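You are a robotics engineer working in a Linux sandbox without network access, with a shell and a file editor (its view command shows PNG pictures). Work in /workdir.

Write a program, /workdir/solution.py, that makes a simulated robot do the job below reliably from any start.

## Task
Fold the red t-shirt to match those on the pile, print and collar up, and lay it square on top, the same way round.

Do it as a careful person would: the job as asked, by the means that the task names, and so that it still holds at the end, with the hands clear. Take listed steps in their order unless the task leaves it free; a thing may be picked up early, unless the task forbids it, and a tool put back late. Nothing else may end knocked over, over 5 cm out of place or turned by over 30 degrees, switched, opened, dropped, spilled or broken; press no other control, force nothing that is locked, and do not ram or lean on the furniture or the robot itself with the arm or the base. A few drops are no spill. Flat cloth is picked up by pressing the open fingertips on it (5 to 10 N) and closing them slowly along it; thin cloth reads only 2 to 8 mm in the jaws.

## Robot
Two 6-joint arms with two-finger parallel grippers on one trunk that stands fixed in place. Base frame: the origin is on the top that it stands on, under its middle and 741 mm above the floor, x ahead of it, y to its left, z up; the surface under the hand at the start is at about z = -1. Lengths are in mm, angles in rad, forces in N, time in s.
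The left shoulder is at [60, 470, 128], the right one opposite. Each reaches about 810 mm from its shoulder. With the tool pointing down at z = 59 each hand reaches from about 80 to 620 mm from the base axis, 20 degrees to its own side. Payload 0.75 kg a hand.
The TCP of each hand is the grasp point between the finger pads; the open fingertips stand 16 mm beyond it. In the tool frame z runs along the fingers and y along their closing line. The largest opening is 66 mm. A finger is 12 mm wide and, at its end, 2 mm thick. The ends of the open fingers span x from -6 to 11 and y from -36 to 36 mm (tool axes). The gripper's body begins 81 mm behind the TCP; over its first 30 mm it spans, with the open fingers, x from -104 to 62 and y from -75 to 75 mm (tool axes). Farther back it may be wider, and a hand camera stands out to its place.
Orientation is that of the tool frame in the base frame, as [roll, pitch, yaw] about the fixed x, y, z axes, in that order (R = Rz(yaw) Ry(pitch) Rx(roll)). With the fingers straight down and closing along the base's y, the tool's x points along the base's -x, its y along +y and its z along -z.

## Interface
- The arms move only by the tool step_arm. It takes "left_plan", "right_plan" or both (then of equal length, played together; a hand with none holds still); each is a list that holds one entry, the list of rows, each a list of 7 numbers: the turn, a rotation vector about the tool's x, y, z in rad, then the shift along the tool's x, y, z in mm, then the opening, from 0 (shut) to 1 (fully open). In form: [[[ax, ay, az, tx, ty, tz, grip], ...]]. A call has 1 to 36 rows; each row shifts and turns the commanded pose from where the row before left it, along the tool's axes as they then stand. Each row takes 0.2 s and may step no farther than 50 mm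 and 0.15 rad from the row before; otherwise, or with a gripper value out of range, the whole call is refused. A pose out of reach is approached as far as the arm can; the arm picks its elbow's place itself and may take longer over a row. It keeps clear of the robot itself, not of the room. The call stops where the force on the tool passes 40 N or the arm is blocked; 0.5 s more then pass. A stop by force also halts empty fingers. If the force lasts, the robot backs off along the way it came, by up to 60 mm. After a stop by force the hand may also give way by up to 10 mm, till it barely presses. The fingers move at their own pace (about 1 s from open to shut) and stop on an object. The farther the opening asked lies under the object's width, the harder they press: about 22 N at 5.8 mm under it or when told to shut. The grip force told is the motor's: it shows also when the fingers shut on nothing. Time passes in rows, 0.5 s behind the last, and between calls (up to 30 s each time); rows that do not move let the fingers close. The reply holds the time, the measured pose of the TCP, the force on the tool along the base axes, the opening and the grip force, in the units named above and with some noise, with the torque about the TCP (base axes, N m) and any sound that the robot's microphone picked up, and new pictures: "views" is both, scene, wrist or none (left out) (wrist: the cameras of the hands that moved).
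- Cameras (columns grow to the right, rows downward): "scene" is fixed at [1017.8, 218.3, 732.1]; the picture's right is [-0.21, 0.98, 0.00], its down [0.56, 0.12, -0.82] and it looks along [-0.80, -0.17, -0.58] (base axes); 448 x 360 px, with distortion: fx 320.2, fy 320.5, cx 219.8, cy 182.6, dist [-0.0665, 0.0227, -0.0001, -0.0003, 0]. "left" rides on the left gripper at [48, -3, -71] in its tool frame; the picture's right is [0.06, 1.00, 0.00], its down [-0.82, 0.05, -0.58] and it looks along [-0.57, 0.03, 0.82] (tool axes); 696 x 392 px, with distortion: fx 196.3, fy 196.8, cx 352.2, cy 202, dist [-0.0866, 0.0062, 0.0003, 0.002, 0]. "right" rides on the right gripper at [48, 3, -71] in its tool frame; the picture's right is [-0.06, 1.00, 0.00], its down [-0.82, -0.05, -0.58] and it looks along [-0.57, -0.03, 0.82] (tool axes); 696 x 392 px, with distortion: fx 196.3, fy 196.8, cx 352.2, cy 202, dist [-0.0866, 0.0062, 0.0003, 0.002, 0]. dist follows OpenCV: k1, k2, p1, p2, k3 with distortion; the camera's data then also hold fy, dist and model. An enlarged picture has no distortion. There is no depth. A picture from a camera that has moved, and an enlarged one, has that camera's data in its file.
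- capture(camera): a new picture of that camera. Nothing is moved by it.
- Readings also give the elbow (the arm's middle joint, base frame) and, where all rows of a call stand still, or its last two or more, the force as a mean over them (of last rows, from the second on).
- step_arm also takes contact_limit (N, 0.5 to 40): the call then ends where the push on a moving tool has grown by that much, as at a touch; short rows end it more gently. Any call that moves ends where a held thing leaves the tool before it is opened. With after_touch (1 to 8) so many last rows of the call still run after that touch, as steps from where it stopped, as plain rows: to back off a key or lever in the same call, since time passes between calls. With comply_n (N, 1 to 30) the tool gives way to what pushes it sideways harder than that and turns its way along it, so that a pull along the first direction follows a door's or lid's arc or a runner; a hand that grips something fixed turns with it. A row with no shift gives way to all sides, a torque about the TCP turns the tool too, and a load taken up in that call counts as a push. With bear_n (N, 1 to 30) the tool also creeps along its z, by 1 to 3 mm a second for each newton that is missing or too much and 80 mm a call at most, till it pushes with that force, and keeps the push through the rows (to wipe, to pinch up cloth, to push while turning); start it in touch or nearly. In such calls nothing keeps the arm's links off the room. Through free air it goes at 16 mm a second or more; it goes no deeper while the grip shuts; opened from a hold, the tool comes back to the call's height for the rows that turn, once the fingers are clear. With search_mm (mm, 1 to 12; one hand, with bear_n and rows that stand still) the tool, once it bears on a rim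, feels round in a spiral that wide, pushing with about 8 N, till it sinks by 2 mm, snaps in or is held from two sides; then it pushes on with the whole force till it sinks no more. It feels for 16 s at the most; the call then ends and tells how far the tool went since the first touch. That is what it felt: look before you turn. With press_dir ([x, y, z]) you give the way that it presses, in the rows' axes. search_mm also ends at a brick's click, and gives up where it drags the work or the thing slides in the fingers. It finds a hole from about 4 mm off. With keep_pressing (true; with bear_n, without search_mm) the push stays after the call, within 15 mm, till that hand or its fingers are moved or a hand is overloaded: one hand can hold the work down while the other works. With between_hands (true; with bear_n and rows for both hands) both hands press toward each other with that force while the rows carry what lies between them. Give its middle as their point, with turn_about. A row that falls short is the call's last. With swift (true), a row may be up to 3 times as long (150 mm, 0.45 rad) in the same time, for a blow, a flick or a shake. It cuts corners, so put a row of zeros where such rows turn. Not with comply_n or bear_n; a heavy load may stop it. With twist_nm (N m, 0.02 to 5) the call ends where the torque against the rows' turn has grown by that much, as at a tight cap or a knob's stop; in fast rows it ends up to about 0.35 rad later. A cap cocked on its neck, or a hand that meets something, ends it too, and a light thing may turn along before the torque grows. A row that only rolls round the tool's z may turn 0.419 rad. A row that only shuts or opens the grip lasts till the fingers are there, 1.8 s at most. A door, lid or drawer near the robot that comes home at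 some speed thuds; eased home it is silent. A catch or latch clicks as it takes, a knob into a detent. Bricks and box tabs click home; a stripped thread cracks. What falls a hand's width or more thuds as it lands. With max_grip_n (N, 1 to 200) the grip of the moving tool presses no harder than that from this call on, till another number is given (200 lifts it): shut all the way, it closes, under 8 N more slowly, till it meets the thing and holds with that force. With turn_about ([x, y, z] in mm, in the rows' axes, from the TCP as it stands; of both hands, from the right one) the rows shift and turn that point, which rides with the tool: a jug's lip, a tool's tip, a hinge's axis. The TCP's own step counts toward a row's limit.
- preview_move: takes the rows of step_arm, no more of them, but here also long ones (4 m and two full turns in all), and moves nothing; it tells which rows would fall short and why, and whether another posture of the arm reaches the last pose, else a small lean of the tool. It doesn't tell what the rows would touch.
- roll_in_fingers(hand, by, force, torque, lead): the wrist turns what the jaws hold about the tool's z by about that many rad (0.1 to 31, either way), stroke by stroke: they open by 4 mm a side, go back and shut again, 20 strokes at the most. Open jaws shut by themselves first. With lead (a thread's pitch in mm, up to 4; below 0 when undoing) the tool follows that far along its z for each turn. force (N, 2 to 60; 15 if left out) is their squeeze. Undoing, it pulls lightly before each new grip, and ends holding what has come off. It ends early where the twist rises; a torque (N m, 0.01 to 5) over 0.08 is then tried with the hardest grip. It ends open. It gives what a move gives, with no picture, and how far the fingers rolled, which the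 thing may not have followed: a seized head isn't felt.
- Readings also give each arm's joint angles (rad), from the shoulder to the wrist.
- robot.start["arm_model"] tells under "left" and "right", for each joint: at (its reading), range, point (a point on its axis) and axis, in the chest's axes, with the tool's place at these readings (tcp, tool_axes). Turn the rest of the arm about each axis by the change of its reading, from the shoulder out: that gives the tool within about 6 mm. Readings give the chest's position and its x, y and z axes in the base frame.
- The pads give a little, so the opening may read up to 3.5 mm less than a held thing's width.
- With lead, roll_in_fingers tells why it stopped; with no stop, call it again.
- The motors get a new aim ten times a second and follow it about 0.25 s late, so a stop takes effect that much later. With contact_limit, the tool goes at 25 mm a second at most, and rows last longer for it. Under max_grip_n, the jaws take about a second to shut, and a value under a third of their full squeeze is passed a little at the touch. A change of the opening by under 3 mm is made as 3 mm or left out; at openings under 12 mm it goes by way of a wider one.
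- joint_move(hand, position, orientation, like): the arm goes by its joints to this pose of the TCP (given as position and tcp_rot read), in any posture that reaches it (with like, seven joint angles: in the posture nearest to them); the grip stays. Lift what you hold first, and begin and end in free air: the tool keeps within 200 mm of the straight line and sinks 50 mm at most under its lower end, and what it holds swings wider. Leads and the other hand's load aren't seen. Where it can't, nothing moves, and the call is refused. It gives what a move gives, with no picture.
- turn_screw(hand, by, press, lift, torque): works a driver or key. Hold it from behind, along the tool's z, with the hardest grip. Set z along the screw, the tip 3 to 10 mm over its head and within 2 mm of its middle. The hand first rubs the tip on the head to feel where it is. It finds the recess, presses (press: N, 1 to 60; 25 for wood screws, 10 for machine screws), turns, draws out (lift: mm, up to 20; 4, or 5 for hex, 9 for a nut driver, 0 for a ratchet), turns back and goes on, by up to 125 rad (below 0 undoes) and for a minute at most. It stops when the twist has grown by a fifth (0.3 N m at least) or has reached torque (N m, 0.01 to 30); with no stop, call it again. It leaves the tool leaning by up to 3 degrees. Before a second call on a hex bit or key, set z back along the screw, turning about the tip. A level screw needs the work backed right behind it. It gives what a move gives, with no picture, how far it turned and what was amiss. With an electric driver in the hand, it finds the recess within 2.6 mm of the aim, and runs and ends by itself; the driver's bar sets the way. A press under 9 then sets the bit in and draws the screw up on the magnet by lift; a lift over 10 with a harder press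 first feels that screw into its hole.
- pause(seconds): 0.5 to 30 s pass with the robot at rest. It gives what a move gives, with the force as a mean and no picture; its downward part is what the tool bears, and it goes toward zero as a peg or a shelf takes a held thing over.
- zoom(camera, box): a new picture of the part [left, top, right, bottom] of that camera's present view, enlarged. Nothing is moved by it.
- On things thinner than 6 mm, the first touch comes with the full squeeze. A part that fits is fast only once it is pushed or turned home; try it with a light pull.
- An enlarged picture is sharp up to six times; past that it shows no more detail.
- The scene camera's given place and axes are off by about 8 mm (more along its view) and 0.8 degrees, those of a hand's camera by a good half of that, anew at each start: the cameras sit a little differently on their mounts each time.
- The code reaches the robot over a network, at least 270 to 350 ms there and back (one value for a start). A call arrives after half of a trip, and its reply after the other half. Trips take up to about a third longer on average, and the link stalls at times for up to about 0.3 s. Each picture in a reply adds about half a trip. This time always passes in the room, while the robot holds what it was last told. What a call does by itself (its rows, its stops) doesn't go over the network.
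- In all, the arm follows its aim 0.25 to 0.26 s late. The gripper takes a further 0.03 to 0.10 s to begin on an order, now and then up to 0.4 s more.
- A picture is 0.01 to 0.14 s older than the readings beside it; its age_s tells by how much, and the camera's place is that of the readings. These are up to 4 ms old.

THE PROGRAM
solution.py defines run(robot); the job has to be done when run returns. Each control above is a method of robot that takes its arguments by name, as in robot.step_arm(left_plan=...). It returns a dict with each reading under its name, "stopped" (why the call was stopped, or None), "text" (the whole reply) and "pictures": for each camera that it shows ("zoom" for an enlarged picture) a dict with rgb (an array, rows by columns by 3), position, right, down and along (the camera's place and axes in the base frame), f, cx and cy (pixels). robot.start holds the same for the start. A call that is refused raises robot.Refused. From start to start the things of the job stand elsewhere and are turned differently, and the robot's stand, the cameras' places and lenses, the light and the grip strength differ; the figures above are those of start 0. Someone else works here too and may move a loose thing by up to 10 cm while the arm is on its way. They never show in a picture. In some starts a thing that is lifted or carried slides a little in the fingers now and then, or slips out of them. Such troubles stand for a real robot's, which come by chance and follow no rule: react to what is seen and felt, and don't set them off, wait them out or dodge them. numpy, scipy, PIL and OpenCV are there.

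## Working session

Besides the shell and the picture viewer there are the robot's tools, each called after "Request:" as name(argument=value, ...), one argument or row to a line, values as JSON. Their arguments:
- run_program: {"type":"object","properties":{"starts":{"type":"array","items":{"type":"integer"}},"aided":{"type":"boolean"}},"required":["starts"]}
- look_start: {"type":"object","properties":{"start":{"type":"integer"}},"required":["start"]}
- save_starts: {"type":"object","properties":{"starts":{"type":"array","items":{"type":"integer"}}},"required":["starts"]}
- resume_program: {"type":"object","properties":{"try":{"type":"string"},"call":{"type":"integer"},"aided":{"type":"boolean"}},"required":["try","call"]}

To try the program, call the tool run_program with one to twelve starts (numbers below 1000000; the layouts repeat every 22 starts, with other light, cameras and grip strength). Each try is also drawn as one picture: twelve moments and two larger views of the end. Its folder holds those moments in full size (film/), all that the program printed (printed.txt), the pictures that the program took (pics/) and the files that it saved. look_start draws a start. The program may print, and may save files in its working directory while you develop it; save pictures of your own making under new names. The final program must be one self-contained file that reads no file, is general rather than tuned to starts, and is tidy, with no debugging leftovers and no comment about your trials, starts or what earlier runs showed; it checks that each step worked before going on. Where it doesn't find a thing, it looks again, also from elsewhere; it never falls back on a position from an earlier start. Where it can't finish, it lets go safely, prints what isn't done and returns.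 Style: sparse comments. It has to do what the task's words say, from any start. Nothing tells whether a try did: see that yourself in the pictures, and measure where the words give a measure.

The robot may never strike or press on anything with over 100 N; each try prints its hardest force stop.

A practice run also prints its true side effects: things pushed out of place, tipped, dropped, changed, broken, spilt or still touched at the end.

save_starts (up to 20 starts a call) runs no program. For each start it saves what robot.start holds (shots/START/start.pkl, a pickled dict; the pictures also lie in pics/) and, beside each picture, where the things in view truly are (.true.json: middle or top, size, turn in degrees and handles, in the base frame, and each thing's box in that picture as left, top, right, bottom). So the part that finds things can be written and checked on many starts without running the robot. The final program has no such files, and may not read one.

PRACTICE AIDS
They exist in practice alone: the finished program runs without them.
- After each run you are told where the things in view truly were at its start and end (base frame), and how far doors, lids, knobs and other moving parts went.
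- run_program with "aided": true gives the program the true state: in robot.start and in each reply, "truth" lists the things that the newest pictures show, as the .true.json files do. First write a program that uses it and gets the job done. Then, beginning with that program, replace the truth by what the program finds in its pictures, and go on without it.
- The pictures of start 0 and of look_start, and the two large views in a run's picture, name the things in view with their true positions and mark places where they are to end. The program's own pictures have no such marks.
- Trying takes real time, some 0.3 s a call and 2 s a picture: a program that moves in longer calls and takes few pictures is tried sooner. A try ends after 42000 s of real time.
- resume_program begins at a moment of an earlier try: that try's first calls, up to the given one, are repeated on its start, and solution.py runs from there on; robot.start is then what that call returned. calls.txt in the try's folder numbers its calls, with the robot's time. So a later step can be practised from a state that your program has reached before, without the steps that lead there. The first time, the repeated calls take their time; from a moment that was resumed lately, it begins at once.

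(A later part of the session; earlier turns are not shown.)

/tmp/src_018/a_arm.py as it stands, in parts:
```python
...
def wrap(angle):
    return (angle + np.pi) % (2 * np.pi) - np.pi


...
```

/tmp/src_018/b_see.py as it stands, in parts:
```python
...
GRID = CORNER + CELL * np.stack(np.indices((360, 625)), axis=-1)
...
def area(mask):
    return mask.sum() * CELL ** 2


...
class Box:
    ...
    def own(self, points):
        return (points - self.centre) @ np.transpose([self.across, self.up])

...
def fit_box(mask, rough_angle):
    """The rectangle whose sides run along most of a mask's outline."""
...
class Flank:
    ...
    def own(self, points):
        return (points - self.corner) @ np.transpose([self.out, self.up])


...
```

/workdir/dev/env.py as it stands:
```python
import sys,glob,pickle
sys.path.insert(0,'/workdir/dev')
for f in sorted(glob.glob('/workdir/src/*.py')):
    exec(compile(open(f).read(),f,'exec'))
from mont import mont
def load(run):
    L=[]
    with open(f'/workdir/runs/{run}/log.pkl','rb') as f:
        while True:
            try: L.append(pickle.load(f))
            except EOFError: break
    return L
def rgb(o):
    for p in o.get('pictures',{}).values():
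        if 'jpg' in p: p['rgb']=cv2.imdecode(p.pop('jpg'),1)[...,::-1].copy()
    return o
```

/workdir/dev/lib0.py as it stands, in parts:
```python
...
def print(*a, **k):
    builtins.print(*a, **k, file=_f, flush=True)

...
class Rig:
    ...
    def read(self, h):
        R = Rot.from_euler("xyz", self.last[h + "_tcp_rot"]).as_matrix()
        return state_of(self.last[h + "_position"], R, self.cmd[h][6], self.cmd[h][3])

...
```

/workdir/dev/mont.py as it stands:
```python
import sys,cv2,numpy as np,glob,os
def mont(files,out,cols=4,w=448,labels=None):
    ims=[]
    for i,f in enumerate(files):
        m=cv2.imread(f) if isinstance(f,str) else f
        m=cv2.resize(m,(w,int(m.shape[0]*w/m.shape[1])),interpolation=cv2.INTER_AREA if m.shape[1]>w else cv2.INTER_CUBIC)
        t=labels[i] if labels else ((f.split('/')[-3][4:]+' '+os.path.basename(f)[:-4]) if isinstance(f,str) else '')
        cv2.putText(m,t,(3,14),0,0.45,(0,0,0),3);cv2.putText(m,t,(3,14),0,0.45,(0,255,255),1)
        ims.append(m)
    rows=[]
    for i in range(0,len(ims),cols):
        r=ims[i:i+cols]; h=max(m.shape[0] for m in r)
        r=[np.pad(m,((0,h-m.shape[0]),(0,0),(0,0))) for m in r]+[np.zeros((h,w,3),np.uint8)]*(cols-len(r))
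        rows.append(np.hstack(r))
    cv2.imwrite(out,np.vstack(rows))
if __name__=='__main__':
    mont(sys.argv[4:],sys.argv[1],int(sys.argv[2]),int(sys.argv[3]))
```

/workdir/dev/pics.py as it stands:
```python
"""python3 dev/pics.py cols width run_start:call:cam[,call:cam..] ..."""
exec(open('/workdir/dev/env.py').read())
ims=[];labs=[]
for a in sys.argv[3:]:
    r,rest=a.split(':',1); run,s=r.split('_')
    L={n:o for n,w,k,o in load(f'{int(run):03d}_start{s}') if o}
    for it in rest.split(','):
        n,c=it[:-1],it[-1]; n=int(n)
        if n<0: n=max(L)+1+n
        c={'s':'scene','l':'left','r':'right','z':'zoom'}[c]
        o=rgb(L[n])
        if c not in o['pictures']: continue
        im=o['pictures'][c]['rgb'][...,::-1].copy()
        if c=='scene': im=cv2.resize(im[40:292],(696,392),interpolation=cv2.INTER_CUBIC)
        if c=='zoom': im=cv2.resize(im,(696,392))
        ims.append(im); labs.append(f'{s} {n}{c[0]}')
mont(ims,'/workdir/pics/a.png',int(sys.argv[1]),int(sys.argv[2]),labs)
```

```bash
cd /workdir && cat > dev/q9.py <<'EOF'
exec(open('/workdir/dev/env.py').read())
ims=[];labs=[]
for f in sorted(glob.glob('runs/*/masks.pkl')):
    for m in pickle.load(open(f,'rb')):
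        M=m['mask']
        if not M.any() or not m['truth'] or m['stage']!='spread_out': continue
        b=fit_box(M,m['laid']); a,u=b.own(GRID[M]).T; ink=(m['ink']>.4)&M
        lo=np.percentile(u,1); top=u.max()
        w=[np.ptp(a[abs(u-lo-r)<6]) for r in (30,60,90,120)]
        print(f[14:-10],m['n'],round(area(M)/1000),'ink',round(area(ink)/1000),'ang',round(np.degrees(wrap(b.angle-m['laid']))),'L',round(b.length),round(top-lo),np.round(w),'sl',round(np.ptp(a[u>top-200])))
        im=cv2.imread(f"{f[:-10]}/m{m['n']:03d}_look.jpg"); mir=m['pile']['centre'][1]<0
        if f[5:8]>'016': ims.append(im[130:630,290:770] if not mir else im[130:630,480:960]); labs.append(f"{f[14:-10]} {m['n']}")
mont(ims[:32],'pics/a.png',8,230,labs[:32])
EOF
python3 dev/q9.py
```

```text
330 33 139 ink 9 ang 2 L 397 406 [367. 374. 355. 349.] sl 413
330 80 91 ink 1 ang -3 L 286 330 [342. 337. 336. 271.] sl 328
331 41 136 ink 11 ang 0 L 397 404 [329. 343. 347. 356.] sl 437
333 33 140 ink 10 ang 0 L 420 424 [340. 338. 340. 338.] sl 435
334 41 128 ink 11 ang 2 L 390 394 [335. 343. 343. 349.] sl 401
336 41 140 ink 11 ang 2 L 408 420 [350. 345. 354. 352.] sl 406
336 79 134 ink 11 ang 1 L 399 407 [353. 339. 347. 345.] sl 411
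337 41 123 ink 10 ang -1 L 366 375 [340. 341. 344. 357.] sl 414
339 34 142 ink 0 ang 4 L 414 427 [332. 339. 345. 341.] sl 443
341 33 120 ink 10 ang 3 L 371 375 [340. 337. 335. 334.] sl 387
342 49 140 ink 9 ang -2 L 425 430 [336. 344. 343. 348.] sl 409
344 42 116 ink 11 ang -1 L 349 360 [338. 342. 353. 330.] sl 396
346 33 140 ink 10 ang 0 L 424 433 [351. 330. 334. 342.] sl 387
347 33 129 ink 9 ang 0 L 367 383 [346. 339. 328. 337.] sl 440
440 33 146 ink 10 ang -1 L 438 443 [333. 339. 341. 346.] sl 418
441 41 125 ink 11 ang 2 L 377 392 [330. 333. 345. 346.] sl 409
441 69 118 ink 11 ang -3 L 348 364 [334. 331. 328. 329.] sl 390
443 33 136 ink 11 ang -3 L 410 426 [334. 334. 346. 346.] sl 409
443 61 126 ink 10 ang 2 L 424 429 [324. 319. 321. 310.] sl 316
444 41 124 ink 11 ang -1 L 355 364 [343. 333. 338. 351.] sl 459
446 33 125 ink 10 ang 3 L 366 370 [348. 339. 334. 357.] sl 430
447 42 128 ink 11 ang -2 L 383 402 [336. 332. 341. 337.] sl 417
449 41 142 ink 0 ang 0 L 430 441 [338. 336. 345. 343.] sl 413
451 33 145 ink 10 ang -3 L 428 438 [329. 339. 338. 341.] sl 440
452 33 147 ink 10 ang -3 L 432 442 [345. 345. 348. 351.] sl 409
453 41 137 ink 0 ang 0 L 412 434 [344. 345. 334. 338.] sl 393
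458 63 113 ink 0 ang -2 L 368 397 [329. 319. 310. 311.] sl 312
460 33 141 ink 11 ang 0 L 430 436 [339. 343. 341. 349.] sl 395
552 35 130 ink 11 ang -3 L 418 424 [323. 327. 331. 328.] sl 370
555 44 119 ink 10 ang 0 L 354 361 [337. 335. 342. 340.] sl 432
558 35 127 ink 10 ang 0 L 370 382 [337. 333. 355. 345.] sl 426
559 94 134 ink 9 ang -1 L 389 406 [338. 333. 349. 352.] sl 409
560 43 115 ink 11 ang 2 L 348 370 [333. 326. 330. 343.] sl 382
560 66 114 ink 10 ang 8 L 338 348 [323. 328. 339. 339.] sl 378
560 107 111 ink 9 ang 2 L 352 364 [316. 320. 323. 318.] sl 367
563 43 142 ink 0 ang -1 L 421 437 [343. 333. 340. 339.] sl 429
564 44 119 ink 10 ang 0 L 358 362 [337. 337. 350. 353.] sl 418
565 35 131 ink 9 ang -2 L 398 413 [328. 328. 346. 335.] sl 408
566 35 141 ink 10 ang -1 L 392 416 [343. 343. 348. 352.] sl 437
567 35 137 ink 9 ang -1 L 412 421 [344. 339. 345. 344.] sl 416
569 44 105 ink 10 ang -2 L 347 348 [322. 337. 336. 327.] sl 373
571 35 142 ink 10 ang -1 L 426 437 [342. 336. 346. 343.] sl 424
1101 62 142 ink 0 ang -1 L 418 431 [335. 340. 349. 350.] sl 429
1126 46 79 ink 9 ang 2 L 347 416 [ 99. 218. 221. 236.] sl 242
660 35 115 ink 0 ang 18 L 327 403 [111. 396. 405. 381.] sl 346
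660 56 106 ink 0 ang -9 L 383 386 [278. 314. 301. 289.] sl 309
661 44 133 ink 10 ang -4 L 389 395 [340. 335. 336. 346.] sl 417
663 35 144 ink 11 ang 0 L 420 427 [334. 339. 342. 350.] sl 445
664 44 124 ink 10 ang -2 L 355 362 [338. 345. 347. 351.] sl 446
666 36 120 ink 10 ang -1 L 363 365 [338. 341. 343. 352.] sl 404
667 44 135 ink 10 ang -3 L 407 406 [336. 336. 342. 348.] sl 398
671 35 141 ink 11 ang 0 L 416 429 [336. 336. 335. 348.] sl 391
672 53 132 ink 9 ang -1 L 408 419 [341. 333. 338. 334.] sl 398
678 35 141 ink 10 ang -3 L 422 428 [341. 342. 344. 348.] sl 416
680 35 141 ink 9 ang 0 L 423 430 [344. 336. 347. 343.] sl 431
```

View /workdir/pics/a.png

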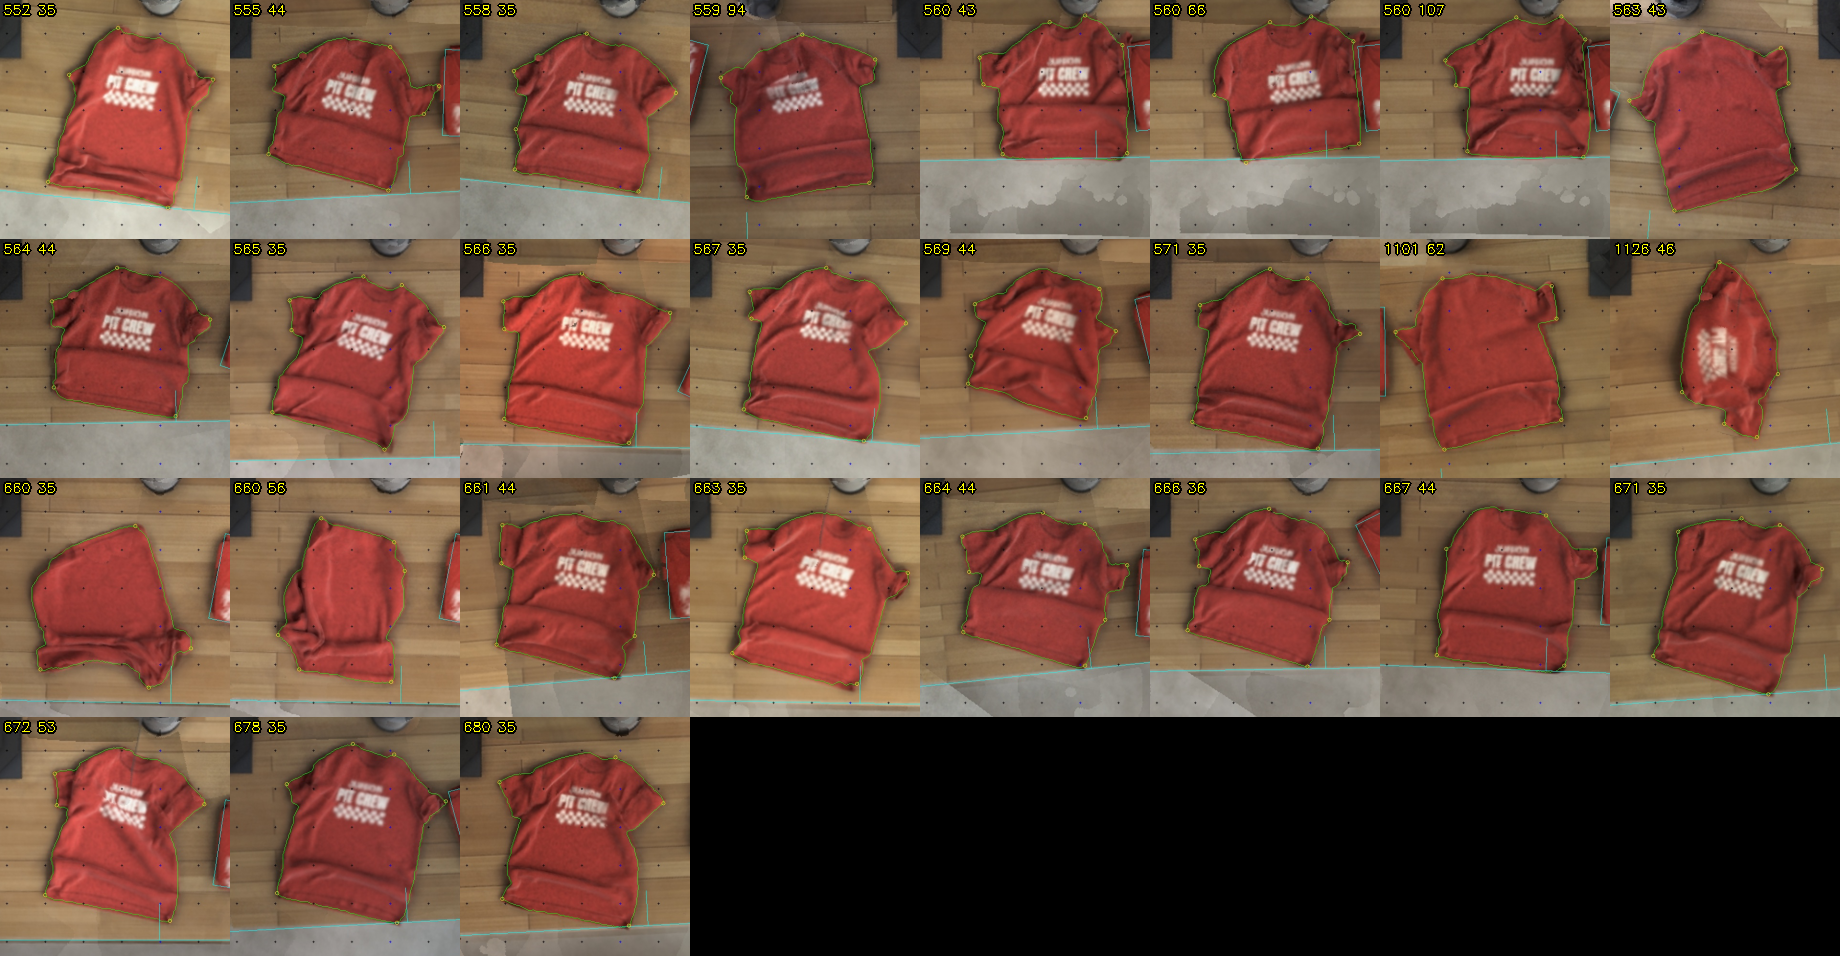

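```bash
cd /workdir && ST="fold_side fold_in_half" ALL=fold_in_half python3 dev/tr.py 021 661 663 664 666 667 671 672 678 680 2>&1 | cut -c1-100; python3 dev/pics.py 3 600 21_666:60l,60r,60s 21_663:59l,59r,59s 21_680:60l,60r,60s; grep -n "carry<fold_in" runs/021_start6{66,63,80}/verbose.txt | cut -c1-200
```

```text
== 661
73 fold_side [-147,-11,16] [-71,6,22] [-122,367,14] [-43,360,26] [-130,433,2] top 36
79 fold_in_h [-125,285,16] [-52,309,22] [-127,579,166] [-73,527,124] [-131,570,220] top 252 [[-172,2
80 fold_in_h [-122,251,8] [-54,266,6] [-110,268,18] [-114,318,20] [-108,224,44] top 58 [[-188,227],[
84 fold_in_h [-121,252,10] [-54,267,6] [-111,270,20] [-114,320,18] [-108,206,2] top 42 [[-184,212],[
== 663
54 fold_side [-132,6,20] [-49,8,20] [-120,378,14] [-67,371,40] [-91,468,2] top 40
59 fold_in_h [-101,320,20] [-16,320,22] [-109,618,152] [-87,584,112] [-91,625,226] top 244 [[-158,31
60 fold_in_h [-96,291,8] [-21,284,2] [-68,336,4] [-138,359,14] [-66,272,42] top 54 [[-160,262],[-145
64 fold_in_h [-96,292,10] [-22,285,4] [-68,337,4] [-138,360,14] [-66,220,2] top 46 [[-150,245],[-146
== 664
63 fold_side [-137,1,14] [-56,1,20] [-122,363,10] [-62,381,36] [-90,459,2] top 38
68 fold_in_h [-125,315,16] [-51,314,20] [-123,600,158] [-142,566,104] [-99,618,224] top 248 [[-172,3
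69 fold_in_h [-118,286,6] [-49,276,6] [-32,330,14] [-123,323,10] [-81,278,28] top 52 [[-186,258],[-1
73 fold_in_h [-118,286,8] [-49,275,8] [-34,331,14] [-123,323,10] [-82,220,4] top 38 [[-179,229],[-17
== 666
55 fold_side [-146,-5,18] [-49,-7,16] [-126,375,12] [-62,371,36] [-94,447,2] top 40
61 fold_in_h [-113,314,22] [-24,313,16] [-115,596,140] [-123,565,80] [-89,596,220] top 248 [[-169,31
62 fold_in_h [-106,277,12] [-34,268,8] [-89,327,6] [-201,416,12] [-73,252,42] top 64 [[-177,261],[-1
66 fold_in_h [-106,278,12] [-34,268,6] [-89,327,6] [-202,416,10] [-72,232,2] top 56 [[-172,252],[-15
== 667
63 fold_side [-125,17,18] [-59,24,14] [-125,392,10] [-57,384,40] [-110,479,2] top 40
69 fold_in_h [-105,305,18] [-42,312,14] [-122,597,150] [-76,541,140] [-107,624,232] top 242 [[-178,2
70 fold_in_h [-104,288,10] [-45,298,6] [-72,370,4] [-164,371,12] [-98,269,42] top 48 [[-191,249],[-1
74 fold_in_h [-104,289,12] [-45,299,6] [-72,370,6] [-164,372,12] [-100,219,2] top 44 [[-184,227],[-1
== 671
54 fold_side [-138,10,14] [-39,3,24] [-112,360,8] [-73,386,32] [-98,456,2] top 38
60 fold_in_h [-137,335,14] [-39,328,20] [-112,610,144] [-82,587,170] [-93,608,236] top 248 [[-201,32
61 fold_in_h [-137,292,8] [-39,280,6] [-105,343,14] [-152,347,10] [-91,272,46] top 62 [[-208,277],[-
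65 fold_in_h [-138,293,8] [-39,281,8] [-104,344,14] [-153,348,12] [-93,236,2] top 42 [[-205,252],[-1
== 672
72 fold_side [-123,-3,16] [-47,-4,14] [-125,364,14] [-64,367,28] [-97,451,2] top 40
78 fold_in_h [-117,311,16] [-42,309,14] [-133,605,144] [-108,571,118] [-103,621,222] top 244 [[-174,
79 fold_in_h [-116,281,8] [-47,276,4] [-119,303,24] [-147,341,16] [-89,260,30] top 44 [[-184,253],[-
83 fold_in_h [-116,282,10] [-47,275,6] [-119,305,24] [-148,343,16] [-94,215,2] top 40 [[-179,228],[-
== 678
54 fold_side [-137,8,18] [-57,13,16] [-111,387,6] [-43,377,38] [-96,467,2] top 38
59 fold_in_h [-104,319,18] [-26,322,16] [-102,610,160] [-99,554,112] [-98,624,218] top 246 [[-151,30
60 fold_in_h [-91,287,10] [-21,299,6] [-86,324,14] [-132,347,10] [-76,273,34] top 54 [[-167,262],[-1
64 fold_in_h [-91,288,10] [-22,300,8] [-86,325,16] [-131,347,10] [-73,226,2] top 38 [[-164,236],[-16
== 680
54 fold_side [-151,-5,20] [-52,10,18] [-133,376,14] [-68,366,24] [-106,450,2] top 34
60 fold_in_h [-152,318,20] [-57,331,16] [-136,605,154] [-94,561,128] [-110,618,224] top 240 [[-195,3
61 fold_in_h [-147,284,6] [-69,292,6] [-120,327,6] [-187,344,16] [-110,273,30] top 42 [[-202,260],[-
65 fold_in_h [-147,286,10] [-70,293,8] [-120,329,6] [-186,346,18] [-107,218,2] top 40 [[-200,232],[-
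runs/021_start666/verbose.txt:87:[61] carry<fold_in_half t=246.6 real=2255 rows=11 stops so far: 1, the hardest at 50 N | l [113 183 222] e[-1 -4 -1] F[ 1 -5  1] w3.4 | r [283 220 220] e[ -5   0 -10] 
runs/021_start666/verbose.txt:89:[62] carry<fold_in_half t=251.8 real=2435 rows=17 stops so far: 1, the hardest at 50 N | l [ 170 -167   23] e[-3 -2  6] F[ 0 -2  3] w3.4 | r [ 340 -127   23] e[-3  1 -
runs/021_start663/verbose.txt:85:[59] carry<fold_in_half t=240.1 real=2383 rows=11 | l [109 191 216] e[ 1 -5 -2] F[ 1 -5  1] w3.8 | r [277 229 216] e[  1  -1 -17] F[ -4 -11  -1] w3.2
runs/021_start663/verbose.txt:87:[60] carry<fold_in_half t=245.3 real=2551 rows=17 | l [ 160 -161   18] e[ 3 -3  3] F[0 1 2] w3.8 | r [ 329 -125   18] e[ 0 -3 -9] F[ 4  6 -2] w3.2
runs/021_start680/verbose.txt:86:[60] carry<fold_in_half t=243.1 real=2167 rows=11 | l [128 192 217] e[ 4 -3 -4] F[ 2 -5  2] w4.2 | r [301 224 213] e[ -2  -1 -10] F[ -5 -10  -2] w3.8
runs/021_start680/verbose.txt:88:[61] carry<fold_in_half t=248.5 real=2343 rows=17 | l [ 195 -155   17] e[ 9  3 -2] F[1 0 2] w4.2 | r [ 367 -117   17] e[  2  -1 -10] F[ 5  5 -1] w3.8
```

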